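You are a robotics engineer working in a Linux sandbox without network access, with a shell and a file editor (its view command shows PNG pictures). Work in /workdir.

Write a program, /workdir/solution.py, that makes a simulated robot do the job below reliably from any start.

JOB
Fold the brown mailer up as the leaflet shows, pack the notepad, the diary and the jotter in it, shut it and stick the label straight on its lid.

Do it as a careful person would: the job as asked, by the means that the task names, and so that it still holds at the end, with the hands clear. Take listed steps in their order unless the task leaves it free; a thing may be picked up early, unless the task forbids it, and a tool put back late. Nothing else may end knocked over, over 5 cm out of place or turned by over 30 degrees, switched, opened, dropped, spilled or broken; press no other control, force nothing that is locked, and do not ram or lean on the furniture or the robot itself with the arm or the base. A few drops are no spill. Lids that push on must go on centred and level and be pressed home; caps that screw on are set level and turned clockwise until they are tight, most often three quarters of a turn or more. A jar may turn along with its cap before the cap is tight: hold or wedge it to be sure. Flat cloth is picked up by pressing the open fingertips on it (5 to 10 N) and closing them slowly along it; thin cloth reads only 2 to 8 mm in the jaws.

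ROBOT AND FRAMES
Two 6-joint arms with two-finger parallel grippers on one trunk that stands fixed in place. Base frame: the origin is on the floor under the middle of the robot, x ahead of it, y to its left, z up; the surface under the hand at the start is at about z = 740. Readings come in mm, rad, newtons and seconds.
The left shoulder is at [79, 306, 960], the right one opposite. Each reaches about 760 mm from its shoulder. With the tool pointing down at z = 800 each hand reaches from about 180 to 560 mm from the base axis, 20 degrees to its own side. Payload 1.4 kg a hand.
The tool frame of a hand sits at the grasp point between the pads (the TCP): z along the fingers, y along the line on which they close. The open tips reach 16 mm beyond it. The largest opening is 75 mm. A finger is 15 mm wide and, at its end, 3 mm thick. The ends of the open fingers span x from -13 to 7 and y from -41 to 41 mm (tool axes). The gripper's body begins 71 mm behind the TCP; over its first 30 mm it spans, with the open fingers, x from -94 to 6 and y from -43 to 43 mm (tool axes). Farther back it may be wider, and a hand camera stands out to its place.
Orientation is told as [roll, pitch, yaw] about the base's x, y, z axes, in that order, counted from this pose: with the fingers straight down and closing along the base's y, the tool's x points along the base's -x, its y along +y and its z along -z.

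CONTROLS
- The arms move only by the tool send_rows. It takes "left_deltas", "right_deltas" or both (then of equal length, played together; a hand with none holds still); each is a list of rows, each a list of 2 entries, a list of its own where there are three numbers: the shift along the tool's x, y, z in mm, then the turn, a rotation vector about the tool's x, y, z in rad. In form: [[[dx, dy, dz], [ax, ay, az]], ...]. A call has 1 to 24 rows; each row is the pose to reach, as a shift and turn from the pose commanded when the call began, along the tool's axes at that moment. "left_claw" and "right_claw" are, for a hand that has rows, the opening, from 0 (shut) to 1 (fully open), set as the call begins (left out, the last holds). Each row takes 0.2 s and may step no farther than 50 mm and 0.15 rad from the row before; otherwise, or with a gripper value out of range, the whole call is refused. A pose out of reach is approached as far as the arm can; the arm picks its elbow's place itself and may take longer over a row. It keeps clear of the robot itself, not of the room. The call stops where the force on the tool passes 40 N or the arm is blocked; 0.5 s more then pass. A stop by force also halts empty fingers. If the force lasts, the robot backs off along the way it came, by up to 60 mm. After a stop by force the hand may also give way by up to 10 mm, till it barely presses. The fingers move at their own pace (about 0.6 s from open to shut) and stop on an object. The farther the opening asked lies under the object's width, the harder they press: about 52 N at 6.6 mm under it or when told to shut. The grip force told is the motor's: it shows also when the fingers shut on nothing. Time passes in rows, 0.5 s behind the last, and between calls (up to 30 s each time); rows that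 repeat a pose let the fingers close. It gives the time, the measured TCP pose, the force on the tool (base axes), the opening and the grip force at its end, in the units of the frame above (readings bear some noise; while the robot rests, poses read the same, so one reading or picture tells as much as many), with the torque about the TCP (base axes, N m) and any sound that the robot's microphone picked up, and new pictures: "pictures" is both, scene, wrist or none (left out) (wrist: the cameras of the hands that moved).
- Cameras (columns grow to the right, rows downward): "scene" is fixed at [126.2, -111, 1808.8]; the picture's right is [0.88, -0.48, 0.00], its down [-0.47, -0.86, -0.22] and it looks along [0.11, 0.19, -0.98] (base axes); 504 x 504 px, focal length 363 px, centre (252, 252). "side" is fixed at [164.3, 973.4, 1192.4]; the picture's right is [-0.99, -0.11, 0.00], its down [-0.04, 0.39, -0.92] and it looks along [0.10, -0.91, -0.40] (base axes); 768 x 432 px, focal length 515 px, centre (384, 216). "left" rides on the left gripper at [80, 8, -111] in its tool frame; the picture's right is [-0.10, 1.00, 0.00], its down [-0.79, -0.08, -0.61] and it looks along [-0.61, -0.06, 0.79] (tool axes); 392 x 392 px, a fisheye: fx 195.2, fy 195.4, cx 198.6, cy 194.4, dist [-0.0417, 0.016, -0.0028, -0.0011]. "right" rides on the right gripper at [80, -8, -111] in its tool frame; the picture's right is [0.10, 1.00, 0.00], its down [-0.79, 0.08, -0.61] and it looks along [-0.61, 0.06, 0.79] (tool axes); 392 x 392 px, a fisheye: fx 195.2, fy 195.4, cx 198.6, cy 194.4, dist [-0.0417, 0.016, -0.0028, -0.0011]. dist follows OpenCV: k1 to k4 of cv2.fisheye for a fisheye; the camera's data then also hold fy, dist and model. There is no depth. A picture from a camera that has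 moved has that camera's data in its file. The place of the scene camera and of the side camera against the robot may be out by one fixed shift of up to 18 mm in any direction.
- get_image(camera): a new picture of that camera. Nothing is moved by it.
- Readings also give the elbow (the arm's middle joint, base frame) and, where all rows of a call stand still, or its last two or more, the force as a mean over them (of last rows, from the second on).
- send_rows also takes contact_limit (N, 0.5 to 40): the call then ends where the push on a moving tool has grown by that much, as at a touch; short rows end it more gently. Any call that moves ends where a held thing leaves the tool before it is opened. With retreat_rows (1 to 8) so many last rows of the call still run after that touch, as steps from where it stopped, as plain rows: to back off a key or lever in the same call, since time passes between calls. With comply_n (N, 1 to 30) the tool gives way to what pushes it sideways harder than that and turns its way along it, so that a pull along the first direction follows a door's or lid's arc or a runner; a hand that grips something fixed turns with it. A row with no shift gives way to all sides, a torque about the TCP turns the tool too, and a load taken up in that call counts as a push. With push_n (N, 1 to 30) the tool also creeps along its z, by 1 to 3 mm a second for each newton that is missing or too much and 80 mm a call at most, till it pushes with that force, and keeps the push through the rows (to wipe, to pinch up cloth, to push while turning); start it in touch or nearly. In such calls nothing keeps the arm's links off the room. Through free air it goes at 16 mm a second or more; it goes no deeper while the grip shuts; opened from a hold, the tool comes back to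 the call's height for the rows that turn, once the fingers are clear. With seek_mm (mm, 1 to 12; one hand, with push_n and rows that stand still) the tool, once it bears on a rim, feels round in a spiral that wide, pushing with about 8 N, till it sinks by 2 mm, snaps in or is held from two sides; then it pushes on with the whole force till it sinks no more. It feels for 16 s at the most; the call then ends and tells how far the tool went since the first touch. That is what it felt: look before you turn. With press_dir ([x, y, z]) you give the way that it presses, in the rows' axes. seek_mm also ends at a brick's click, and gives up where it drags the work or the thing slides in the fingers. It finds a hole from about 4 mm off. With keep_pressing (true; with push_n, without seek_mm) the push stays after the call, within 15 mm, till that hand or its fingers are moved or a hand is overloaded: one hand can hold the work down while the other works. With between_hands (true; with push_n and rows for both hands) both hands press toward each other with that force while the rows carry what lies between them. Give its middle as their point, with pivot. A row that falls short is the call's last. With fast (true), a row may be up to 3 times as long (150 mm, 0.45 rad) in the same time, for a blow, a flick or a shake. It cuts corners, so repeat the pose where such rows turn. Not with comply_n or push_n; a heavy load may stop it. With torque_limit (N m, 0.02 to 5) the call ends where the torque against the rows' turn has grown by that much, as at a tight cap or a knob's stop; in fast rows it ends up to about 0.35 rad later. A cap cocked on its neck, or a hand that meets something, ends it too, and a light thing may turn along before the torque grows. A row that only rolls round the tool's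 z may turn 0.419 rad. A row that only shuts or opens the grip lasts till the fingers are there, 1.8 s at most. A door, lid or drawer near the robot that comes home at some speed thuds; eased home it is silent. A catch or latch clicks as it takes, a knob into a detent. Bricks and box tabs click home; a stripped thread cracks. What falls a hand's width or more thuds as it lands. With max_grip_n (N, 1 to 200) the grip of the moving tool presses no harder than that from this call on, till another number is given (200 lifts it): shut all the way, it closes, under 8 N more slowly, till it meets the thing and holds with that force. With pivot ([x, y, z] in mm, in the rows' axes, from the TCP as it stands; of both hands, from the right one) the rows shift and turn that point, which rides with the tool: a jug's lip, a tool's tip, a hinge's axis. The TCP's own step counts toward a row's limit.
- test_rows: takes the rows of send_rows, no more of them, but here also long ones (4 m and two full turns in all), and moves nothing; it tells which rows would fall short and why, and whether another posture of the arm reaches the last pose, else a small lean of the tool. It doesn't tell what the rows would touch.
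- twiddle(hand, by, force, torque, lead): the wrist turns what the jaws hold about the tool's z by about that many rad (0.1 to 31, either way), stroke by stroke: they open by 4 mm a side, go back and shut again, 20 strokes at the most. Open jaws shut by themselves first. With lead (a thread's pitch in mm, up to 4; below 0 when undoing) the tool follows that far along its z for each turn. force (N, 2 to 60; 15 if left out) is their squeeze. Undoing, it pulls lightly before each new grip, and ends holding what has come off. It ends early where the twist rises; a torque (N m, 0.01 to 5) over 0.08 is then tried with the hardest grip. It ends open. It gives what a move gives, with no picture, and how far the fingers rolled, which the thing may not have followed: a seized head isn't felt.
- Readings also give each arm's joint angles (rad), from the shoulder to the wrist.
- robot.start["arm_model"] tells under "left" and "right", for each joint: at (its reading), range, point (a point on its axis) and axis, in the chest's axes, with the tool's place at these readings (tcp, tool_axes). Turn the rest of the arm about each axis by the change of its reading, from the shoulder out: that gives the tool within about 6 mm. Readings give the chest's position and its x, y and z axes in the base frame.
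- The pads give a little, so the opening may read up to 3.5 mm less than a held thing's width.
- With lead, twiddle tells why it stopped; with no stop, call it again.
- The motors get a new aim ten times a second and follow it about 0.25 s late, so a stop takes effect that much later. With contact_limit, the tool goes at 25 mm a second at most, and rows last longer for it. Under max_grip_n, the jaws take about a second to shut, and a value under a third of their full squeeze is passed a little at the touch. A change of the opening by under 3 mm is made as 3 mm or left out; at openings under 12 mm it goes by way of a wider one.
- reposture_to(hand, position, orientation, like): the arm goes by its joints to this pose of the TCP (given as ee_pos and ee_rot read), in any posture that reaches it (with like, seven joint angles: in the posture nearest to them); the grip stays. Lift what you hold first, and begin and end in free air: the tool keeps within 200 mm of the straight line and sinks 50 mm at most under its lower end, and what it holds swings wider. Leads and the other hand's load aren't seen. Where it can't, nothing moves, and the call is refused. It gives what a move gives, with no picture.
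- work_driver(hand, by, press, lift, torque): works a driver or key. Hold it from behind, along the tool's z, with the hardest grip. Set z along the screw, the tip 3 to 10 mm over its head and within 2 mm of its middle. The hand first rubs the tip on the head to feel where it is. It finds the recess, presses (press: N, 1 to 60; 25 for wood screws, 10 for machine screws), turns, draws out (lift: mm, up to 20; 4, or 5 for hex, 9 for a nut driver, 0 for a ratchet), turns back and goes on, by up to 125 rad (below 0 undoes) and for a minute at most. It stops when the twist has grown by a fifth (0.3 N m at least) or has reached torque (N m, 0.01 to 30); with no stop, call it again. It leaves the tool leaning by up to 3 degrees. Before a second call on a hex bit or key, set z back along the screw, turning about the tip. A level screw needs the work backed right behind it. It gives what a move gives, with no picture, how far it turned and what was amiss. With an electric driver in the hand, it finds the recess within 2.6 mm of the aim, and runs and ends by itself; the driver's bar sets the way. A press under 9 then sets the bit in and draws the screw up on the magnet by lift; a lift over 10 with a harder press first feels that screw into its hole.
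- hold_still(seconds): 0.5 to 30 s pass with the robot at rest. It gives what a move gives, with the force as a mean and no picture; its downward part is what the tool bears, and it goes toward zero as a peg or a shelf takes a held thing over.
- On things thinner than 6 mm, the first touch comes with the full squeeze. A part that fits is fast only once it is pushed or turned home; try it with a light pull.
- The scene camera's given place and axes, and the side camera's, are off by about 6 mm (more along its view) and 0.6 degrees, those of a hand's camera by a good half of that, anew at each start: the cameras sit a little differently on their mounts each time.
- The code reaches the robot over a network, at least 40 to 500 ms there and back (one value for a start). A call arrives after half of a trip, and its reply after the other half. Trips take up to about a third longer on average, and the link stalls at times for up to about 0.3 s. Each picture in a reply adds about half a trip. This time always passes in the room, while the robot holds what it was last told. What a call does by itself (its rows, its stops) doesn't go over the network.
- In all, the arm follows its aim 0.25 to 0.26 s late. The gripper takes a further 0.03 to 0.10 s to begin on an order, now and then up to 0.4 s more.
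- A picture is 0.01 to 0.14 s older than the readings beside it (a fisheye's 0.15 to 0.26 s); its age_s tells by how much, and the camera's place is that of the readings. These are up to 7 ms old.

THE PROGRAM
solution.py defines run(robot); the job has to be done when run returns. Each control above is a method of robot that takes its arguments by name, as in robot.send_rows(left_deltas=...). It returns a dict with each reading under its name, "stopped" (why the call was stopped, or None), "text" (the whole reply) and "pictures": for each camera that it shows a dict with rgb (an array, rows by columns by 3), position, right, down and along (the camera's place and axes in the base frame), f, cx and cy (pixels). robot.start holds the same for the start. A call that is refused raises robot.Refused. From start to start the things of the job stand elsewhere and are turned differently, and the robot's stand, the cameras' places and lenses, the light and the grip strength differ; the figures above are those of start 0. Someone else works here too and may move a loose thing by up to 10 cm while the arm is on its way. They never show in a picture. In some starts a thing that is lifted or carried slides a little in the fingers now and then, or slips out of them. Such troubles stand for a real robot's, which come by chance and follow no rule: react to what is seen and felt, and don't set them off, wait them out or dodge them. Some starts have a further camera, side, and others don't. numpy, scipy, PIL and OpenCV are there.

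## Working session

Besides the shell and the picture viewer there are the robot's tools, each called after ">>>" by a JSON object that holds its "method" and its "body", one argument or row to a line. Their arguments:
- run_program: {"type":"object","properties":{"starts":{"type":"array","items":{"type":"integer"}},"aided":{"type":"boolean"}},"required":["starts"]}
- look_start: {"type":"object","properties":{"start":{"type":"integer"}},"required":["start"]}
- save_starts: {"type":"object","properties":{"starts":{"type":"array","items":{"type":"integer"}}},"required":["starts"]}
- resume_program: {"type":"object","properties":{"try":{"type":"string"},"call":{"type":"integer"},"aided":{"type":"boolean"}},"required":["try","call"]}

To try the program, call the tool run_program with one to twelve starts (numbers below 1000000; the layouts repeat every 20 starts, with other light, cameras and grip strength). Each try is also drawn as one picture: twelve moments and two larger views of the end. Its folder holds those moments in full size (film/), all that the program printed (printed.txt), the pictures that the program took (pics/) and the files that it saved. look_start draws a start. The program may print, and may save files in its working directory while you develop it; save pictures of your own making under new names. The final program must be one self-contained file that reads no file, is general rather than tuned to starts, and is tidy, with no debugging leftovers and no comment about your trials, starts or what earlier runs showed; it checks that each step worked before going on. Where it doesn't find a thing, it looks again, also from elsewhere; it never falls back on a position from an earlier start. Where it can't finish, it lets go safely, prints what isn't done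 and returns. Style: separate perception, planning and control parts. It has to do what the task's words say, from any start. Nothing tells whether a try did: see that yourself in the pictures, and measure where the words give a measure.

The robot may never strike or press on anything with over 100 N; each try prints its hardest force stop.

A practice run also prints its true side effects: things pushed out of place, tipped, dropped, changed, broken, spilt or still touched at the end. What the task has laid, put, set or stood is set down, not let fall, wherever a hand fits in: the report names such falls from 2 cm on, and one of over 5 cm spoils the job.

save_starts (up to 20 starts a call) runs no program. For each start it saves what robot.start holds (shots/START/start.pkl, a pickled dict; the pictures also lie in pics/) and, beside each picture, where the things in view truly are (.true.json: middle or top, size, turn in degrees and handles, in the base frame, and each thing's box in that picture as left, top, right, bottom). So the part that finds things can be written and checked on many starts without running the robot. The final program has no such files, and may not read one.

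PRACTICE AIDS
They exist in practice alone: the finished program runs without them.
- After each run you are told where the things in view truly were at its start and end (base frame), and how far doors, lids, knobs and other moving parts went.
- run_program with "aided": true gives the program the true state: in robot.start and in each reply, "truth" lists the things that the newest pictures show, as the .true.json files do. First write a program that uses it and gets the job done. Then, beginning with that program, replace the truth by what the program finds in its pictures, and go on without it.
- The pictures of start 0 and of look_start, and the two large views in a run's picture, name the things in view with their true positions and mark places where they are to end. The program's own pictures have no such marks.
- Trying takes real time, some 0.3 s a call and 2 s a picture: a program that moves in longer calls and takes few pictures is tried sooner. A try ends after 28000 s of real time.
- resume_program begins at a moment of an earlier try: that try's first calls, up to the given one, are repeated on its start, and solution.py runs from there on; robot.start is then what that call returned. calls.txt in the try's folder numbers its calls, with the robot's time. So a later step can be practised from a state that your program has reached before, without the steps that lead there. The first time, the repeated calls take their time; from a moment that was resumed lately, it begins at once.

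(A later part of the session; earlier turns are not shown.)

```bash
cd /workdir; ./ov 146 12
```

```text
## 146_start42
Trying again: the lid is not caught.
Trying again: the right wall does not click into the floor.
 BLOCKED the right hand falls short press/hold
EXC Blocked the right hand falls short [('fold_right_wall', 1678), ('hold_floor', 1921), ('hold', 1400), ('press', 1396)]
## 146_start49
Trying again: the right wall does not click into the floor.
 [533] rect sight (-1.5,-0.4,-0.3) drop 1.34 ('true', ([-0., -1., 0.]))
 hold 35 -30 1 station [342. -11.] 2 label [ 434. -352.] 27
 BLOCKED the left hand falls short travel/align
Trying again: the left hand falls short.
 [580] rect sight (-0.4,-0.6,-2.6) drop 1.34 ('true', ([ 1., -1., 0.]))
 hold 35 -30 1 station [342. -10.] 2 label [ 435. -355.] 27
 left way 0
 [612] rect align (-3.3,0.6,0.1) drop 0.85 ('true', ([-1., 1., -2.]))
 left way 0
 BLOCKED the left hand falls short travel/step_aside
Trying again: the left hand falls short.
## 146_start51
 BLOCKED the jotter is not between the fingers fetch/pack
 [357] packed jotter False (([ -1., 388., 8.]), -29, 0)
 [360] fetch jotter [376. 387.] 58 moved 78 err 0,-1,-0
 [455] rect sight (-1.7,1.5,-1.8) drop 1.39 ('true', ([-2., -0., 0.]))
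 [488] rect sight (-1.8,1.8,-4.5) drop 1.38 ('true', ([-2., -0., 0.]))
 hold 50 0 -1 station [371. 6.] 16 label [ 396. -477.] 34
 left way 1
 [518] rect align (1.4,-1.2,-0.5) drop 0.91 ('true', ([0., 1., 2.]))
 left way 0
 [553] rect inspect (-0.3,-0.1,0.2) drop 0.99 ('true', ([-3., -0., -1.]))
== done @553 cpu 72
 label (([ -1., -20., 59.]), (-0.1), 2)
## 146_start52
 [356] fetch/pack: stopped in row 4 (left hand): the held thing left the tool; the commanded pose is now the measured one
 BLOCKED stopped in row 4 (left hand): the held thing left the tool; the comman fetch/pack
 [367] packed jotter False (([156., 370., 8.]), -89, 0)
 [451] swing_lid_down/shut: stopped in row 8 (right hand): the held thing left the tool; the commanded pose is now the measured one
 [467] rect sight (-2.9,-0.1,-0.3) drop 1.37 ('true', ([-2., 1., 0.]))
 hold 50 -15 1 station [358. -5.] -1 label [ 345. -398.] -30
 left way 0
 [500] rect align (-4.9,2.8,0.1) drop 0.86 ('true', ([-4., 5., -1.]))
 left way 0
 [535] rect inspect (0.7,-0.1,0.5) drop 0.98 ('true', ([-0., -0., -1.]))
== done @535 cpu 62
 label (([ 2., -20., 59.]), (0.3), 2)
## 146_start53
 [55] slide_one diary [236. 393.] 68 moved 58 err -3,-2,-0
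 [323] travel/stow: stopped in row 1 (left hand): the held thing left the tool; the commanded pose is now the measured one
 BLOCKED stopped in row 1 (left hand): the held thing left the tool; the comman travel/stow
 [334] packed jotter False (([-10., 223., 8.]), 2, 0)
 [337] fetch jotter [349. 218.] 93 moved 188 err 2,-1,0
 [428] swing_lid_down/shut: stopped in row 17 (right hand): the held thing left the tool; the commanded pose is now the measured one
 [444] rect sight (-2.2,0.3,-0.8) drop 1.28 ('true', ([0., 1., 0.]))
 hold 35 0 1 station [356. -7.] 1 label [ 394. -310.] 20
 left way 0
 [478] rect align (-6.3,-1.5,0.2) drop 0.86 ('true', ([-6., -0., 1.]))
 left way 1
 [514] rect inspect (2.5,0.8,-0.3) drop 0.94 ('true', ([1., 0., 0.]))
## 146_start54
 [158] overfold_front_wall/raise_front_wall: stopped in row 8 (right hand): the force on the tool passed its limit at 40 N (the readings are from after the stop); the com
 [166] overfold_front_wall/raise_front_wall: stopped in row 22 (right hand): the arm was blocked (hand on something outside); the commanded pose is now the measured one
 [167] overfold_front_wall/raise_front_wall: stopped in row 3 (right hand): the arm was blocked (hand on something outside); the commanded pose is now the measured one
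 [168] overfold_front_wall/raise_front_wall: stopped in row 3 (right hand): the arm was blocked (hand on something outside); the commanded pose is now the measured one
 [169] overfold_front_wall/raise_front_wall: stopped in row 3 (right hand): the arm was blocked (hand on something outside); the commanded pose is now the measured one
 [170] overfold_front_wall/raise_front_wall: stopped in row 3 (right hand): the arm was blocked (hand on something outside); the commanded pose is now the measured one
 BLOCKED stopped in row 3 (right hand): the arm was blocked (hand on something overfold_front_wall/raise_front_wall
 [436] swing_lid_down/shut: stopped in row 17 (right hand): the held thing left the tool; the commanded pose is now the measured one
 [452] rect sight (-2.4,-1.6,-0.8) drop 1.35 ('true', ([-2., 0., 0.]))
 hold 50 0 1 station [359. 6.] 1 label [ 405. -226.] -7
 left way 0
 [496] rect align (-2.6,2.7,0.5) drop 0.92 ('true', ([-0., 3., 1.]))
## 146_start55
 BLOCKED the diary is not between the fingers fetch/pack
 [293] packed diary False (([ 79., 391., 8.]), -88, 0)
 [296] fetch diary [432. 388.] 3 moved 45 err -1,1,1
 [402] swing_lid_down/shut: stopped in row 17 (right hand): the held thing left the tool; the commanded pose is now the measured one
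 [418] rect sight (-5.4,-3.2,2.3) drop 1.45 ('true', ([-4., -1., 0.]))
 hold 50 0 1 station [355. -6.] 1 label [ 514. -267.] 2
 left way 0
 [483] rect align (-0.4,2.9,0.3) drop 0.90 ('true', ([ 2., 3., -0.]))
 left way 0
 [518] rect inspect (2.8,-0.1,0.5) drop 0.98 ('true', ([ 0., -2., -1.]))
== done @518 cpu 60
 label (([ 2., -22., 59.]), (0.0), 2)
## 146_start58
 [404] swing_lid_down/shut: stopped in row 8 (right hand): the held thing left the tool; the commanded pose is now the measured one
 [420] rect sight (-1.4,-0.2,-2.7) drop 1.45 ('true', ([ 1., -1., 0.]))
 hold 50 -15 1 station [360. -4.] 0 label [ 602. -322.] 30
 left way 0
 [459] rect align (-0.8,-0.0,0.8) drop 0.88 ('true', ([ 1., 1., -0.]))
 left way 0
 [494] rect inspect (1.3,-0.8,-0.0) drop 1.00 ('true', ([-0., -2., -1.]))
== done @494 cpu 54
 label (([ 2., -22., 59.]), (0.2), 2)
## 146_start60
 [432] rect sight (-0.2,-3.1,-4.7) drop 1.31 ('true', ([-0., -2., 0.]))
 [461] rect sight (0.1,-3.1,-4.6) drop 1.30 ('true', ([-0., -2., 0.]))
 hold 50 45 -1 station [430. -4.] 5 label [ 289. -279.] 16
 left way 0
 [487] rect align (0.4,-3.4,-0.8) drop 0.75 ('true', ([ 3., -2., 1.]))
 left way 0
 [522] rect inspect (0.6,2.4,-0.7) drop 0.99 ('true', ([ 0., 1., -1.]))
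== done @522 cpu 59
 label (([ 2., -19., 59.]), (-0.8), 2)
## 146_start63
 [56] slide_one jotter [595. 325.] 44 moved 135 err 2,-2,-1
 [103] swing_lid_up/raise_back_wall: stopped in row 7 (left hand): the force on the tool passed its limit at 40 N (the readings are from after the stop); the commanded po
 BLOCKED stopped in row 7 (left hand): the force on the tool passed its limit a swing_lid_up/raise_back_wall
Trying again: the back crease does not stay folded.
Trying again: the back crease does not stay folded.
Trying again: the blank does not slide into place.
Trying again: the blank does not slide into place.
EXC Failed the blank does not slide into place [('raise_front_wall', 1659), ('keep_in_place', 1635), ('place_blank', 1632)]
## 146_start66
 BLOCKED the right hand falls short bend_front_wall/raise_front_wall
 BLOCKED the right hand falls short bend_front_wall/raise_front_wall
 BLOCKED the right hand falls short bend_front_wall/raise_front_wall
Trying again: the front wall does not stay up.
 BLOCKED the right hand falls short catch_front_wall/raise_front_wall
 BLOCKED the right hand falls short back_off/raise_front_wall
 BLOCKED the right hand falls short bend_front_wall/raise_front_wall
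 BLOCKED the right hand falls short bend_front_wall/raise_front_wall
Trying again: the front wall does not stay up.
 BLOCKED the right hand falls short bend_front_wall/raise_front_wall
 BLOCKED the right hand falls short bend_front_wall/raise_front_wall
 BLOCKED the right hand falls short bend_front_wall/raise_front_wall
## 146_start70
 [448] rect sight (0.4,-1.0,-2.5) drop 1.35 ('true', ([0., 0., 0.]))
 hold 50 0 1 station [352. -10.] -2 label [ 342. -355.] -39
 left way 0
 [476] rect align (-4.4,-3.6,0.0) drop 0.89 ('true', ([-2., -3., 0.]))
 left way 0
 [511] rect inspect (2.1,-1.5,0.5) drop 0.91 ('true', ([ 0., -4., 0.]))
== done @511 cpu 71
 label (([ 2., -24., 60.]), (2.1), 2)
```

```bash
cd /workdir && wc -l src/*.py && ls runs | tail -15 && cat lg ov && cat full.py
```

```text
   193 src/a_geometry.py
   150 src/b_arm.py
   204 src/c_vision.py
   326 src/d_scene.py
   269 src/e_planning.py
   200 src/f_control.py
   270 src/g_worker.py
   397 src/h_folder.py
   132 src/i_packer.py
   121 src/j_lid.py
   131 src/k_label.py
    47 src/l_run.py
  2440 total
143_start43
144_start43
145_start43
146_start42
146_start49
146_start51
146_start52
146_start53
146_start54
146_start55
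146_start58
146_start60
146_start63
146_start66
146_start70
#!/bin/bash
# lg RUN [tail lines]
for d in /workdir/runs/$1*/; do echo "#### $(basename $d)"; tail -n ${2:-500} $d/log.txt | sed -E 's/ +$//; s/  +/ /g'; done
#!/bin/bash
for d in /workdir/runs/$1_*; do echo "## $(basename $d)"; grep -E 'BLOCKED|EXC|label|rect|hold |stopped|== done|Trying|left way|False|moved [0-9]{2}' $d/log.txt | sed -E 's/ +$//; s/  +/ /g; s/np.float64//; s/array//g' | cut -c1-170 | head -${2:-22}; done
import sys; sys.path.insert(0,'/workdir'); from harness import *
@guard
def run(robot):
    job=setup(robot)
    flow(job)
    for h in HANDS: job(Worker).back_off(h)
    label(job,'end')
```

```bash
cd /workdir && cat src/g_worker.py
```

```text
# =============================================================================
# The steps of the job
# =============================================================================

OUTER_PAD = fingertip(FULL_OPENING)


class Worker:
    """Moves that all steps share.

    Places are in the mailer's frame, told for the left hand and mirrored for the right.  A turn is the hand's
    yaw, then how far its fingers swing forward and inward.
    """

    DRAG_PLAY = 8.0     # mm that the fingertips move against each other before the mailer turns with them

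    def __init__(self, rig, scene):
        self.rig, self.scene = rig, scene

    @property
    def box(self):
        return self.scene.box

    @property
    def folds(self):
        return self.scene.folds

    def aim(self, hand, place, turn=(0, 0, 0), force=NO_FORCE, point=TIP, frame=None):
        s, frame = SIDE[hand], frame or self.box
        mirror = vec(1, s, 1)
        return Aim(frame(mirror * place), frame.R @ hand_axes(s * turn[0], turn[1], -s * turn[2]),
                   self.box.R @ (mirror * force), mirror * point)

    def by(self, hand, aim, shift):
        return aim.shifted(self.box.R @ (vec(1, SIDE[hand], 1) * shift))

    def here(self, hand):
        arm = self.rig[hand]
        return self.box.inv()(arm.tip(arm.aim.point)) * (1, SIDE[hand], 1)

    def pinches(self, hand, layers=1):
        """Whether the fingers are shut on so many layers of card."""
        return CARD * (layers - 0.7) < self.rig[hand].width < CARD * (layers + 1)

    def touch(self, aims):
        """Set fingertips down gently where they are aimed."""
        self.rig.move({hand: aim.shifted((0, 0, 9)) for hand, aim in aims.items()}, speed=100)
        self.rig.move({hand: aim.shifted((0, 0, -3)) for hand, aim in aims.items()}, speed=15, rest=1)

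    def press(self, hands, newtons):
        arms = [self.rig[hand] for hand in hands]
        self.rig.move({a.hand: Aim(a.tip(a.aim.point), a.aim.R, (0, 0, -newtons), a.aim.point) for a in arms})

    def hold(self, hand, place, turn, newtons):
        self.touch({hand: self.aim(hand, place, turn)})
        self.press([hand], newtons)

    def lift_off(self, hands, rise):
        aims = {hand: self.rig[hand].aim.relaxed() for hand in hands}
        self.rig.move({hand: [aim, aim.shifted((0, 0, rise))] for hand, aim in aims.items()})

    def let_go(self, hand, opening=30, back=60):
        """Stop pressing, open the fingers and draw them back along themselves."""
        arm = self.rig[hand]
        self.rig.move({hand: arm.aim.relaxed()}, rest=1)
        self.rig.grip(hand, opening)
        self.rig.move({hand: arm.aim.shifted(-back * arm.aim.R[:, 2])})

    def braced(self, hand, aims, share=0.8, pull=0.0):
        """The working hand's aims, and those of the other hand, which holds the mailer against them."""
        holder = self.rig[OTHER[hand]].aim
        pushes = [-share * aim.force - pull * self.box.R[:, 0] for aim in aims]
        return {hand: aims, OTHER[hand]: [holder.shifted(0, (*push[:2], holder.force[2])) for push in pushes]}

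    def slide(self, paths):
        """Take what the fingertips press on through these places, then make up for the arms' give."""
        rig, aims = self.rig, {}
        for hand, places in paths.items():
            aim = rig[hand].aim
            aims[hand] = [Aim(b, aim.R, aim.force + 2 * (b - a) / (np.linalg.norm(b - a) + 0.5))
                          for a, b in zip([aim.place, *places], places)]
        rig.move(aims, speed=60, rest=1)
        for _ in range(2):
            short = {hand: (places[-1] - rig[hand].tip()) * (1, 1, 0) for hand, places in paths.items()}
            if max(map(np.linalg.norm, short.values())) > 3:
                rig.move({hand: rig[hand].aim.shifted(d) for hand, d in short.items()}, speed=40, rest=1)
        rig.move({hand: Aim(rig[hand].tip(), rig[hand].aim.R) for hand in paths})

    def drag(self, route, spot):
        """Slide the mailer through these poses, one fingertip of each hand pressing on this spot, and look again."""
        aims = {}
        for hand in HANDS:
            places = [pose(vec(1, SIDE[hand], 1) * spot) for pose in (self.box, *route)]
            R = plan_press(self.rig[hand].model, hand, places)
            if R is None:
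                raise Failed("the mailer is out of reach")
            aims[hand] = Aim(places[0], R)
        self.rig.move({hand: self.rig[hand].route(aim.shifted((0, 0, 70))) for hand, aim in aims.items()},
                      claws=dict.fromkeys(HANDS, 0))
        self.touch(aims)
        self.press(HANDS, 6)
        held = {hand: self.box.inv()(self.rig[hand].aim.place) for hand in HANDS}
        most = np.degrees(self.DRAG_PLAY / spot[1])
        beyond = route[-1] @ Pose(R=rz(np.clip(route[-1].yaw - self.box.yaw, -most, most)))
        self.slide({hand: [pose(held[hand]) for pose in sweep(self.box, *route[:-1], beyond)[1:]] for hand in HANDS})
        self.scene.box = route[-1]
        self.lift_off(HANDS, 70)
        self.scene.locate()

    def hold_side_wall(self, hand):
        rig, turn = self.rig, (0, 25, 0)
        if rig[hand].aim.force.any():
            rig.move({hand: rig[hand].aim.relaxed()}, rest=1)
            rig.grip(hand, 25)
        else:
            self.travel(hand, self.aim(hand, (-40, 105, 130), turn), claws={hand: 40})
            rig.move({hand: self.aim(hand, (-12, 105, 75), turn)})
        rig.move({hand: self.aim(hand, (-5, 105, 30), turn)}, speed=100, rest=1)
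        rig.grip(hand, 0, 4, max_grip_n=200)
        if not self.pinches(hand, 3):
            raise Failed(f"the {hand} wall is not caught")

    def carry(self, hand, goal):
        """Slide the box to the goal by the wall that this hand pinches, and leave it there."""
        arm = self.rig[hand]
        held = self.box.inv() @ Pose(arm.tip(), arm.aim.R)
        aims = [Aim(pose.p + (0, 0, 3), pose.R) for pose in (self.box.toward(goal, s) @ held for s in (0, 0.5, 1))]
        self.rig.move({hand: aims + [aims[-1].shifted((0, 0, -3), (0, 0, -3))]}, speed=80, rest=1)
        self.scene.box = goal
        self.let_go(hand, 30, 80)
        self.step_aside(hand)

    def keep_box_in_place(self):
        """Slide the open box back to where it is packed, if it has been moved from there."""
        goal = Stations(self.scene).packing
        if not self.stands_at(goal, 30, 12):
            hand = LEFT if self.box.p[1] > goal.p[1] + 40 else RIGHT
            self.step_aside(OTHER[hand])
            self.hold_side_wall(hand)
            self.carry(hand, goal)
            self.scene.locate()

    def stands_at(self, goal, distance=10.0, angle=4.0):
        shift, turn = self.box.gap(goal)
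        return shift < distance and turn < np.radians(angle)

    def look_at(self, hand, point):
        """Pictures of a point from close above it."""
        arm = self.rig[hand]
        shoulder = arm.model.points[0]
        x, y = (point - shoulder)[:2]
        reach, heading = np.hypot(x, y), rz(np.degrees(np.arctan2(y, x)))
        place = (*(shoulder + np.clip(reach, 240, 530) * heading[:, 0])[:2], point[2] + 125)
        self.travel(hand, Aim(place, heading @ hand_axes(0, np.interp(reach, (340, 530), (0, 38)), 0)))
        return self.scene.look(hand, "scene")

    def travel(self, hand, aim, **options):
        self.rig.move({hand: self.rig[hand].route(aim)}, rest=1, **options)

    def step_aside(self, hand):
        self.travel(hand, Aim((320, 330 * SIDE[hand], TABLE_Z + 200), hand_axes()))

    def back_off(self, hand):
        """Free a hand from whatever it touches and lift it clear, by whichever way is open."""
        rig, arm = self.rig, self.rig[hand]
        with suppress(Blocked):
            rig.move({hand: Aim(arm.tip(), arm.pose.R)})
        with suppress(Blocked):
            if 1 < arm.width < 45:
                rig.grip(hand, arm.width + 25)
        ways = [-arm.aim.R[:, 2], vec(0, 0, 1), vec(0, SIDE[hand], 1), vec(1, 0, 1), vec(0, SIDE[hand], 0)]
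        for stride in range(4):
            if stride and arm.tip()[2] > TABLE_Z + 130:
                break
            for way in ways[bool(stride):]:
                with suppress(Blocked):
                    rig.move({hand: arm.aim.shifted(38 * unit(way))})
                    break

    def repeat(self, what, hand, act, done, expected=None, tries=3):
        """Do something with a hand and look at the mailer, until it has worked."""
        other = self.rig[OTHER[hand]]
        for _ in range(tries):
            holding = other.aim
            try:
                act()
            except Blocked:
                if holding.force.any():
                    self.rig.move({other.hand: Aim(other.tip(holding.point), holding.R, holding.force, holding.point)})
                self.back_off(hand)
                if not holding.force.any():
                    self.back_off(other.hand)
                self.scene.locate(expected, doubtful=True)
            else:
                self.scene.locate(expected)
            if done():
                return
        raise Failed(what)

    def fold(self, crease, least, hand, act, expected, tries=3):
        """Repeat a move until a crease is seen to be folded by at least so much."""
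        if self.folds[crease] < least:
            self.repeat(f"the {crease} crease does not stay folded", hand, act, lambda: self.folds[crease] >= least,
                        expected, tries)

    def start_over(self, creases):
        """Clear both hands and see where the mailer is and how these creases stand."""
        for hand in sorted(HANDS, key=lambda h: np.linalg.norm(self.rig[h].aim.force)):
            self.back_off(hand)
        if self.box:
            self.scene.locate({crease: self.folds[crease] for crease in creases if crease not in self.scene.locked})


class Surveyor(Worker):
    """Finds the things, and calibrates the arms and the cameras on the flat blank."""

    LOOKOUTS = ((320, 330), (450, 300), (330, 450), (420, 170))
    VIEWS = (((0, 150, 130), (0, 0, 0)), ((-20, 130, 110), (-70, 0, 35)), ((70, 130, 110), (-25, 25, 20)),
             ((10, 130, 100), (30, 0, 40)), ((-30, 170, 110), (-50, -10, 5)), ((30, 100, 100), (0, 10, 15)))
    CLOSE_VIEWS = (((20, 100, 40), (-45, 15, 25)), ((0, 90, 35), (0, 0, 10)))

    def survey(self):
        scene = self.scene
        pictures = self.calibrate() or self.calibrate()
        if not pictures:
            raise Failed("the flat mailer is not found lying still")
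        for count, more in enumerate(self.look_round()):
            pictures += more
            scene.books = {book: find_book(pictures, book) for book in BOOKS}
            scene.label = find_label(pictures)
            if count and scene.label and all(scene.books.values()):
                outlines = [laid(self.box, panel[3]) for panel in PANELS.values()]
                scene.table = FreeTable(pictures, outlines + [footprint(p, BOOK + 8) for p in scene.books.values()])
                return
        raise Failed("not found: " + ", ".join(n for n, p in {**scene.books, "label": scene.label}.items() if not p))

    def look_round(self):
        for x, y in self.LOOKOUTS:
            self.rig.move({hand: self.rig[hand].route(Aim((x, y * SIDE[hand], TABLE_Z + 200), hand_axes()))
                           for hand in HANDS}, rest=1, claws=dict.fromkeys(HANDS, 0))
            yield self.scene.look("scene", *HANDS)

    def calibrate(self):
        """Gives the hand cameras' pictures, or None if the blank is not seen or has been moved meanwhile."""
        rig, scene, first = self.rig, self.scene, []
        for more in self.look_round():
            first += more
            scene.box = find_blank(first)
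            if scene.box:
                break
        else:
            return None
        scene.calibration = calibration = Calibration({hand: rig[hand].model for hand in HANDS}, scene.box)
        calibration.add(first[-3:-2])
        x, y = np.clip(scene.box.p[0], 330, 370), scene.box.p[1]
        pictures = []
        for views, frame in ((self.VIEWS, on_table(x, 0.6 * y, 0)), (self.CLOSE_VIEWS, on_table(x, y, 0))):
            for view in views:
                rig.move({hand: self.aim(hand, *view, frame=frame) for hand in HANDS}, rest=1)
                pictures += scene.look(*HANDS)
                calibration.add(pictures[-2:])
        calibration.add(first[-2:])
        self.lift_off(HANDS, 110)
        for picture in pictures:
            picture.pose = calibration.camera(picture)
        scene.box = calibration.mailer
        now, _, share = track(next(self.look_round()), [0.5, 1.5, 1.5], scene.box, scene.folds, (), 24)
        return pictures if share > 0.3 and self.stands_at(now, 5, 2) else None
```

```bash
cd /workdir && cat src/h_folder.py
```

```text
SPLAYED_EAR = -41.0     # the angle to which the table bends the front ears back when their wall is overfolded


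class BoxFolder(Worker):
    """Folds the flat blank up into an open box.

    A crease keeps only about half of the angle that it is bent by, so the panels are overfolded, and one hand
    holds the box while the other works.
    """

    def place_blank(self, tolerances=((10, 4), (10, 4), (12, 5), (16, 7), (20, 10))):
        """Drag the blank until it stands where its walls are raised, closely if that can be had."""
        stations = Stations(self.scene)
        for tolerance in tolerances:
            if self.stands_at(stations.raising, *tolerance):
                return
            self.drag(stations.route(self.box), (np.clip(350 - self.box.p[0], 0, 40), 145, CARD))
        raise Failed("the blank does not slide into place")

    def keep_in_place(self):
        self.place_blank([(30, 12)] * 3)

    def raise_back_wall(self):
        def attempt():
            self.fold("left wing", 9, LEFT, lambda: self.pry_wing(LEFT), {"left wing": 12}, tries=5)
            self.swing_lid_up(LEFT)

        self.fold("back", 32, LEFT, attempt, {"back": 45, "left wing": 14, "lid": 0})

    def raise_front_wall(self):
        def attempt():
            if not self.folds["tilt"]:
                self.keep_in_place()
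            self.tip_back(LEFT)
            self.folds["tilt"] = likely = self.folds["back"] - 2
            self.scene.locate()
            self.folds["tilt"] = (self.folds["tilt"] + likely) / 2
            self.catch_front_wall(RIGHT)
            self.bend_front_wall(RIGHT, Stations(self.scene).folding)

        def raised():
            return self.folds["front"] > 40 and self.folds["tilt"] < 15

        if not raised():
            self.repeat("the front wall does not stay up", RIGHT, attempt, raised, {"front": 52, "tilt": 0})
        self.folds.update({f"{hand} front ear": SPLAYED_EAR for hand in HANDS})
        self.fold("front", 74, LEFT, lambda: self.overfold_front_wall(LEFT), {"front": 85}, tries=2)

    def fold_ears(self):
        def attempt():
            if hand == LEFT:
                self.hold_down(RIGHT)
            else:
                self.hold_front_wall(LEFT)
            self.fold_ear(hand, wall)

        for hand in HANDS:
            for wall in ("front", "back"):
                self.fold(f"{hand} {wall} ear", 60, hand, attempt, {f"{hand} {wall} ear": 88, wall: self.folds[wall]})

    def fold_right_wall(self):
        if "right outer" not in self.scene.locked:
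            self.fold("right outer", 25, RIGHT, lambda: self.raise_side(RIGHT), {"right outer": 40, "back": self.folds["back"]})
            self.hold_floor(RIGHT)
            if self.pinches(LEFT):
                self.let_go(LEFT)
            self.travel(LEFT, self.aim(LEFT, (-30, 180, 170), (-45, 10, 40)))
            self.scene.locate({"back": self.folds["back"]})
            self.repeat("the lid is not caught", LEFT, lambda: self.take_lid(LEFT),
                        lambda: self.pinches(LEFT) and self.folds["back"] > 78, {"back": 88, "lid": 2})
            self.steady_lid(LEFT)
            self.lift_off([RIGHT], 120)
            self.rig.move({RIGHT: [self.aim(RIGHT, place, (0, 10, 42)) for place in ((-25, 200, 150), (-15, 228, 95))]})
            self.scene.locate({"right outer": self.folds["right outer"]})
            self.steady_lid(LEFT)
            self.rig.move({RIGHT: self.aim(RIGHT, (-12, 218, 64), (0, 10, 42))})
            self.lock_side(RIGHT, self.folds["right outer"], 5)
            self.release_lid(LEFT)
        self.scene.locate({"back": 85, "left wing": 0})

    def fold_left_wall(self):
        stations = Stations(self.scene)
        self.hold_side_wall(RIGHT)
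        if "left outer" not in self.scene.locked:
            self.under_flap(LEFT, stations.rolling)
            self.lock_side(LEFT, 30, 0)
            self.let_go(LEFT, 30, 80)
            self.scene.locate({"back": 90})
        self.carry(RIGHT, stations.packing)
        walls = {f"{hand} {crease}": angle for hand in HANDS for crease, angle in LOCKED_SIDE.items()}
        watched = [name for name in walls if name.endswith(("outer", "inner"))]
        self.scene.locate({name: walls[name] for name in watched})
        if min(self.folds[name] for name in watched) < 80:
            raise Failed("a side wall has sprung open")
        self.scene.lock({"front": 90.0, "back": 90.0, **walls})

    # ---- Back wall -----------------------------------------------------------

    def pry_wing(self, hand):
        """Lift the lid's wing off the table by the friction of one fingertip pushed against its edge."""
        rig, holder, turn = self.rig, OTHER[hand], (0, 5, 15)
        radius, preload, out, up = 48.5, 9.0, vec(0, 1, 0), vec(0, 0, 1)
        self.keep_in_place()
        held = (0, 10, 20) + vec(0, 1, 1) * np.interp(self.box.p[1], (40, 130), (0, 12))
        rig.move({holder: self.aim(holder, (165, 50, 50), held),
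                  hand: self.aim(hand, (180, 160, 50), turn, point=OUTER_PAD)}, claws={hand: FULL_OPENING, holder: 0}, rest=1)
        self.hold(holder, (165, 50, CARD), held, 22)
        self.scene.locate()
        self.touch({hand: self.aim(hand, (180, 152, 0), turn, point=OUTER_PAD)})
        start = self.here(hand)
        start[1] = 144
        rig.move(self.braced(hand, [self.aim(hand, start, turn, -push * out - 3.5 * up, OUTER_PAD) for push in (5, 5, preload)]),
                 speed=10, rest=1)
        crease, aims = self.here(hand) - radius * out, []
        for rise in np.r_[0, 0, np.cumsum(np.minimum(np.linspace(0.8, 5, 40), 3.0))][:25]:
            _, radial, tangent = rx(min(np.degrees(rise / radius), 55)).T
            aims.append(self.aim(hand, crease + radius * radial, turn,
                                 -preload * radial + 2 * min(rise / 6, 1) * tangent, OUTER_PAD))
        rig.move(self.braced(hand, aims))
        away = self.aim(hand, crease + (radius + 18) * radial, turn, point=OUTER_PAD)
        rig.move(self.braced(hand, [aims[-1].relaxed(), away]), speed=100)
        self.lift_off([holder], 60)

    def on_lid(self, hand, angle, radius, v, turn, moment=0.0, gap=1.5, point=TIP, roll=False):
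        """A fingertip on the lid's outer face while the back wall stands at this angle; the hand may roll with it."""
        radial, _, tangent = ry(-angle).T
        aim = self.aim(hand, vec(59, v, CARD / 2) + radius * radial - gap * tangent, turn, moment / radius * tangent, point)
        aim.R = aim.R @ rz(roll * SIDE[hand] * min(angle, 90))
        return aim

    def swing_lid_up(self, hand):
        """Slip a finger under the raised wing and on under the lid, and swing lid and back wall up together."""
        rig, holder, flat, held = self.rig, OTHER[hand], (0, 0, 60), (-90, 22, 25)
        self.keep_in_place()
        spot = max(-42, 295 - self.box.p[0]), 0
        rig.move({hand: self.aim(hand, (185, 165, 40), flat, point=OUTER_PAD), holder: self.aim(holder, (*spot, 50), held)},
                 claws={hand: FULL_OPENING, holder: 0})
        self.hold(holder, (*spot, CARD), held, 22)
        rig.move({hand: [self.aim(hand, place, flat, point=OUTER_PAD) for place in ((185, 160, 6), (185, 135, 5))]}, speed=50)
        rig.move(self.braced(hand, [self.aim(hand, (185, v, 5), flat, force, OUTER_PAD) for v, force in (
            (115, (0, -2, 1)), (98, (0, -2.5, 1.5)), (82, (0, -2.5, 1.5)))]), speed=30, rest=1)
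        rig.move(self.braced(hand, [
            self.on_lid(hand, angle, radius, v, flat, moment, point=OUTER_PAD, roll=True) for angle, radius, moment, v in (
                (8, 125, 250, 82), (15, 123, 400, 82), (30, 120, 420, 82), (45, 118, 420, 82), (60, 116, 420, 82),
                (75, 116, 420, 82), (90, 116, 400, 82), (107, 116, 380, 82), (90, 120, 200, 82), (70, 124, 50, 82),
                (50, 128, 0, 82), (42, 128, 0, 175))]), speed=100, rest=1)
        self.lift_off([holder], 60)

    # ---- Front wall ----------------------------------------------------------

    def wall(self, name, angle, tilt=0.0):
        """The frame in which the front or back wall, at this crease angle, stands upright."""
        return panel_poses({name: angle}, tipped(self.box, tilt))[name] @ panel_poses({name: 90})[name].inv()

    def tip_back(self, hand):
        """Press the raised lid down, so that the floor and the front wall rise off the table."""
        turn = (-90, 25, 35)
        self.rig.move({hand: [self.aim(hand, (60, 200, 160), (-45, 10, 45)), self.aim(hand, (0, 170, 175), turn),
                              self.aim(hand, (10, 60, 175), turn)],
                       OTHER[hand]: self.aim(OTHER[hand], (-50, 260, 170), (-90, 20, 15))})
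        self.rig.move({hand: [self.on_lid(hand, angle, 175, 60, turn, gap=-4) for angle in (85, 68, 50, 35, 22)]},
                      speed=120, rest=1)

    def catch_front_wall(self, hand):
        frame, turn = self.wall("front", self.folds["front"], self.folds["tilt"]), (-90, -10, 20)
        self.rig.move({hand: self.aim(hand, (-59, 70, 85), turn, frame=frame)}, claws={hand: 52})
        self.rig.move({hand: self.aim(hand, (-59, 60, 34), turn, frame=frame)}, speed=80, rest=1)
        self.rig.grip(hand, 0, 8, max_grip_n=30)
        if not self.pinches(hand):
            raise Blocked("the front wall is not caught")

    def bend_front_wall(self, hand, goal):
        """Crease the pinched front wall by pressing the floor back onto the table, and take the blank to the goal."""
        rig, other, turn, tilt = self.rig, OTHER[hand], (-90, 0, 20), self.folds["tilt"]
        rig.move({other: [self.by(other, rig[other].aim, (0, 60, 40)), self.aim(other, (60, 250, 150), (-60, 10, 40))]})
        rig.move({hand: [self.aim(hand, (-59, 60, 34), turn, (0, 0, -7), frame=self.wall("front", 100 * s, tilt * (1 - s)))
                         for s in (0.2, 0.5, 0.8, 1.0)]}, speed=80, rest=1)
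        self.scene.locate({"front": 99, "tilt": 0})
        grip = vec(-59, *self.here(hand)[1:])
        rig.move({hand: [self.aim(hand, grip + (0, 0, 2), turn, frame=self.box.toward(goal, s)) for s in (0, 0.5, 1)]
                  + [self.aim(hand, grip, turn, (0, 0, -3), frame=goal)]}, speed=80, rest=1)
        self.scene.box = goal
        self.scene.locate({"front": 90})
        rig.move({hand: self.aim(hand, grip, turn, (0, 0, -2), frame=self.wall("front", 60))})
        self.let_go(hand)

    def hold_down(self, hand):
        """Keep a fingertip pressed on the floor, clear of the front wall's swing."""
        turn = (-90, 0, 42)
        if not self.rig[hand].aim.force.any():
            self.travel(hand, self.aim(hand, (-10, 80, 100), turn), claws={hand: 0})
            self.rig.move({hand: self.aim(hand, (25, 55, 50), turn)})
            self.hold(hand, (25, 55, CARD), turn, 18)

    def overfold_front_wall(self, hand):
        """Press the front wall nearly flat, so that it springs back to upright; the other hand stays on the floor."""
        rig = self.rig

        def on(angle, moment=0.0, gap=2.0, turn=(0, 0, 25)):
            backward, _, tangent = ry(angle).T
            radius = np.interp(angle, (110, 145), (40, 46))
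            return self.aim(hand, vec(-59, 24, CARD / 2) - radius * backward - gap * tangent, turn,
                            moment / radius * (tangent + np.interp(angle, (115, 145), (0.3, 0.18)) * backward))

        under = (-85, 25, 25)
        self.hold_down(OTHER[hand])
        rig.move({hand: self.aim(hand, (-80, 130, 150), (-45, 10, 25))}, claws={hand: 0})
        for _ in range(3):
            rig.move({hand: [self.aim(hand, place, under) for place in ((-112, 44, 100), (-112, 24, 26))]})
            rig.move(self.braced(hand, [on(*step) for step in (
                (48, 0, 14, under), (62, 50, 6, under), (80, 180, 5, (-85, 20, 25)), (98, 260, 5, (-60, 10, 25)),
                (115, 320, 5, (-25, 0, 25)), (132, 420, 4))]), speed=80, rest=1)
            rig.move(self.braced(hand, [on(*step) for step in ((145, 750), (157, 1050), (164, 1300))]), speed=80, rest=2)
            slipped = self.here(hand)[0] < -32
            rig.move(self.braced(hand, [on(*step) for step in (
                (160, 600), (145, 400, 3), (125, 250, 5), (105, 80, 10), (90, 0, 25), (90, 0, 45))]), speed=80)
            rig.move({hand: self.aim(hand, (-100, 90, 100), (20, 0, 15))})
            if not slipped:
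                break
            self.scene.locate()

    def on_front_wall(self, hand, angle, force=NO_FORCE, rise=0.0, at=(36, 34)):
        return self.aim(hand, (-59, at[0], at[1] + rise), (-90, 0, 42), force, frame=self.wall("front", angle))

    def hold_front_wall(self, hand):
        """Keep the front wall pinched upright; the other hand steadies the floor until it is."""
        other = OTHER[hand]
        if not self.pinches(hand):
            self.hold_down(other)
            self.repeat("the front wall is not caught", hand, lambda: self.take_front_wall(hand),
                        lambda: self.pinches(hand), {"front": 90})
            self.lift_off([other], 90)
            self.rig.move({other: self.aim(other, (-40, 200, 130), (20, 5, 20))})
            self.scene.locate({"back": self.folds["back"]})

    def take_front_wall(self, hand):
        rig, angle = self.rig, self.folds["front"]
        rig.move({hand: [self.aim(hand, (-40, 130, 130), (-45, 10, 35)), self.on_front_wall(hand, angle, rise=50)]},
                 claws={hand: 30})
        rig.move({hand: self.on_front_wall(hand, angle)}, speed=80, rest=1)
        rig.grip(hand, 0, 7, max_grip_n=45)
        rig.move({hand: [self.on_front_wall(hand, angle, (0, 0, -8)), self.on_front_wall(hand, 90, (0, 0, -8))]}, rest=1)

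    # ---- Ears ----------------------------------------------------------------

    def on_ear(self, hand, wall, angle, push=0.0):
        """A fingertip on the outer face of the ear of the front or back wall."""
        s, t = (1 if wall == "back" else -1), np.radians(angle)
        radial, tangent = vec(-s * np.sin(t), np.cos(t), 0), vec(-s * np.cos(t), -np.sin(t), 0)
        lean = self.box.inv() @ self.wall(wall, self.folds[wall] - np.interp(angle, (90, 170), (0, 3.5 + 3.5 * s)))
        if wall == "back":
            turn = (0, np.interp(angle, (0, 95, 120), (10, 20, 22)), np.interp(angle, (20, 70, 160), (45, 38, 15)))
            gap = np.interp(angle, (0, 90, 150), (6, 2, 6))
        else:
            turn = (50, np.interp(angle, (-40, 0), (0, 5)), np.interp(angle, (-40, 95), (10, 25)))
            gap = 5
        return self.aim(hand, lean(vec(59 * s, 105, 32) + 39 * radial - gap * tangent), turn, push * lean.R @ tangent)

    def fold_ear(self, hand, wall):
        start = 0.0 if wall == "back" else SPLAYED_EAR
        if wall == "back":
            lean = self.box.inv() @ self.wall(wall, self.folds[wall])
            behind = [np.maximum(lean(place), (0, 0, 5.5)) for place in ((80, 144, 76), (78, 144, 40))]
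            behind = [self.aim(hand, place, (0, 12, 45)) for place in behind]
            approach = [self.by(hand, behind[0], shift) for shift in ((-10, 45, 110), (0, 36, 36))]
        else:
            behind = [self.on_ear(hand, wall, start - 22)]
            approach = [self.by(hand, behind[0], (0, 0, 70))]
        swing = [self.on_ear(hand, wall, angle, np.interp(angle - start, (0, 30, 100, 170), (0, 1.0, 1.6, 2.2)))
                 for angle in np.linspace(start, 176 if wall == "back" else 160, 9)]
        self.rig.move({hand: approach}, claws={hand: 0})
        self.rig.move({hand: behind + swing}, speed=100, rest=1)
        back = [self.on_ear(hand, wall, angle) for angle in (145, 125, 105, 85, 65)]
        self.rig.move({hand: back + [self.by(hand, back[-1], (0, 30, 70))]}, speed=100, rest=1)

    # ---- Side walls ----------------------------------------------------------

    def on_side(self, hand, angles, radius, u, turn, moment=0.0, drag=0.0, gap=4.5, point=TIP):
        """A fingertip on the inner wall's outer face, at the angles of the side's three creases."""
        place = vec(u, 108.2, CARD / 2)
        for angle, length in zip(np.cumsum(angles), (58.1, 6.9, radius)):
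            _, radial, tangent = rx(angle).T
            place = place + length * radial
        force = moment / (radius + (65 if angles[1] < 10 else 7)) * (tangent + drag * radial)
        return self.aim(hand, place - gap * tangent, turn, force, point)

    def raise_side(self, hand):
        """The other hand lifts the box by its front wall, so that a finger gets under the side flap and swings it up."""
        rig, holder, low = self.rig, OTHER[hand], (0, 8, 37)
        self.hold_front_wall(holder)
        at = self.here(holder)[1:]
        rig.move({holder: self.on_front_wall(holder, 90, at=at)})
        rig.move({hand: [self.aim(hand, (-30, 240, 130), low), self.aim(hand, (-30, 240, 48), low)],
                  holder: self.on_front_wall(holder, 90, (0, 0, 1), rise=75, at=at)}, speed=120, rest=1)
        rig.move({hand: self.aim(hand, (-30, 196, 46), low)}, speed=80)
        swing = [self.on_side(hand, (angle, 0, 0), 34, u, turn, moment) for angle, u, turn, moment in (
            (30, -28, low, 200), (45, -24, low, 220), (65, -20, (0, 14, 40), 260), (88, -15, (0, 20, 35), 330))]
        rig.move({hand: swing[0], holder: self.on_front_wall(holder, 90, rise=-1, at=at)}, speed=80)
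        rig.move({hand: swing[0], holder: self.on_front_wall(holder, 90, (0, 0, -18), at=at)}, rest=1)
        rig.move(self.braced(hand, swing), speed=100, rest=1)
        away = [self.aim(hand, (-22, 235, 85), low), self.aim(hand, (-22, 220, 170), low)]
        rig.move(self.braced(hand, [aim.relaxed() for aim in swing[:0:-1]] + away), rest=1)

    def hold_floor(self, hand):
        turn = (0, 28, 20)
        self.rig.move({hand: [self.aim(hand, (-15, 130, 140), turn), self.aim(hand, (-11, 50, 90), turn)]}, claws={hand: 0})
        self.hold(hand, (-11, 50, CARD), turn, 18)

    def astride_lid(self, hand, angle, radius, v, opening, force=NO_FORCE):
        """The fork about the lid's side edge, its rear finger at the lid's outer face."""
        aim = self.on_lid(hand, angle, radius, v, (0, 0, 60), point=fingertip(opening), roll=True)
        slant = np.interp(self.box.p[1], (30, 150), (0, 22)) * np.interp(angle, (30, 85), (1, 0))
        return Aim(aim.place, rz(slant) @ aim.R, self.box.R @ force, aim.point)

    def take_lid(self, hand):
        """Pinch the lid from the side and hold the back wall upright by it."""
        rig, start = self.rig, self.folds["back"] - 9
        rig.move({hand: [self.aim(hand, (60, 200, 170), (-30, 0, 50)), self.astride_lid(hand, start, 122, 175, 56)]},
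                 claws={hand: 56})
        rig.move({hand: self.astride_lid(hand, start, 120, 80, 56)}, speed=100)
        rig.move(self.braced(hand, [self.astride_lid(hand, angle, 108, 80, 56, push * ry(-angle)[:, 2])
                                    for angle, push in ((start + 12, 0.5), (75, 2), (90, 3))]), speed=100)
        rig.move({hand: [self.astride_lid(hand, 90, 108, 80, opening, (-3, 0, 0)) for opening in (28, 3)]},
                 claws={hand: 0}, rest=5, max_grip_n=50)
        rig.move({hand: self.astride_lid(hand, 90, 108, 80, 3, (-5, 0, -22))}, rest=1)

    def steady_lid(self, hand):
        """Keep the back wall from leaning outward; that would lift its ear under the side wall's top."""
        lag = self.here(hand)[0] - 56
        if lag > 1.5:
            self.rig.move({hand: self.by(hand, self.rig[hand].aim, (-lag, 0, 0))}, speed=40, rest=1)

    def release_lid(self, hand):
        """Let the lid go, and on the way out bend its raised wing back out of the side flap's way."""
        rig = self.rig
        rig.move({hand: rig[hand].aim.relaxed()}, rest=1)
        rig.grip(hand, 40)
        aim = rig[hand].aim
        rig.move({hand: [self.by(hand, aim, shift) for shift in ((0, 48, 10), (42, 48, 10), (42, 80, 10))]
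                  + [self.aim(hand, (60, 190, 150), (-45, 10, 45))]}, speed=100, rest=1)

    def lock_side(self, hand, start, pull):
        """Swing the side flap up, roll its inner wall over the ears and click its tabs into the floor."""
        rig, finger = self.rig, fingertip(-60)
        lean = np.interp(self.box.p[0], (372, 390), (22, 30))
        upright = (0, lean, 0)

        def on(angles, radius, turn, *push):
            return self.on_side(hand, angles, radius, -12, turn, *push, point=finger)

        rig.move(self.braced(hand, [self.on_side(hand, (start, 0, 0), 42, -12, (0, 10, 42), 60),
                                    self.on_side(hand, (62, 0, 0), 30, -12, (0, 20, 42), 180)], 0.6, pull), speed=80)
        rig.move(self.braced(hand, [on((88, 3, 3), 22, (0, 28, 35), 300, 0, 4.5)], 0.6, pull), claws={hand: 60}, rest=1)
        rig.move(self.braced(hand, [
            on((90, 25, 12), 22, (0, lean, 25), 220, 0.3, 4), on((90, 50, 14), 22, (0, lean, 15), 240, 0.3, 3),
            on((90, 75, 16), 20, (0, lean, 5), 250, 0.4, 2), on((90, 90, 20), 18, upright, 260, 0.4, 1.5),
            self.aim(hand, (-8, 75, 32), upright, (0, 2, -3), finger),
            self.aim(hand, (-8, 76, 25), upright, (0, 2, -2), finger)], 0.6, pull), speed=50, rest=1)
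        self.click_home(hand, upright)

    def click_home(self, hand, upright):
        """Squeeze the rolled wall flat, then pull it down in an ever lighter grip until its tabs drop into their slots."""
        rig, clicks = self.rig, self.rig.clicks
        for pull in (25, 29, 32, 32):
            rig.move({hand: self.aim(hand, (-8, 105, 22), upright)}, claws={hand: 0}, rest=5, max_grip_n=200)
            if self.pinches(hand, 3):
                rig.move({hand: self.aim(hand, self.here(hand), upright, (0, 0, -pull))}, claws={hand: 0})
                for share in (0.56, 0.4, 0.32, 0.24, 0.16):
                    if rig.clicks < clicks + 2:
                        rig.grip(hand, 0, 4, max_grip_n=share * pull)
                rig.move({hand: rig[hand].aim.shifted(0, (0, 0, -10))}, rest=1)
            if rig.clicks > clicks:
                return self.scene.lock({f"{hand} {crease}": angle for crease, angle in LOCKED_SIDE.items()})
            rig.move({hand: rig[hand].aim.relaxed()}, rest=1)
            rig.move({hand: self.aim(hand, (-8, 102, 22), upright)}, claws={hand: 30}, rest=2)
            holder = rig[OTHER[hand]]
            if self.pinches(holder.hand):
                rig.move({holder.hand: self.by(holder.hand, holder.aim, (-3, 0, 0))})
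        raise Failed(f"the {hand} wall does not click into the floor")

    def under_flap(self, hand, goal):
        """The other hand tilts the box by its finished wall, so that a finger gets under the flat flap."""
        rig, holder, low, turn = self.rig, OTHER[hand], (0, 10, 45), (0, 25, 0)
        grip = self.here(holder)

        def held(roll, force=NO_FORCE):
            frame = self.box @ about(vec(0, -110 * SIDE[hand], 0), rx(SIDE[hand] * roll))
            return self.aim(holder, grip, turn, force, frame=frame)

        rig.move({holder: held(0)})
        self.scene.box = goal
        rig.move({holder: [held(0, (0, 0, -2)), held(15, (0, 0, -4))],
                  hand: [self.aim(hand, (-12, 250, 150), low), self.aim(hand, (-12, 245, 50), low)]}, claws={hand: 0}, rest=1)
        rig.move({hand: self.aim(hand, (-12, 198, 46), low)}, speed=80)
        rig.move({hand: self.on_side(hand, (30, 0, 0), 34, -12, low, 200), holder: held(0, (0, 0, -20))}, speed=60, rest=1)
```

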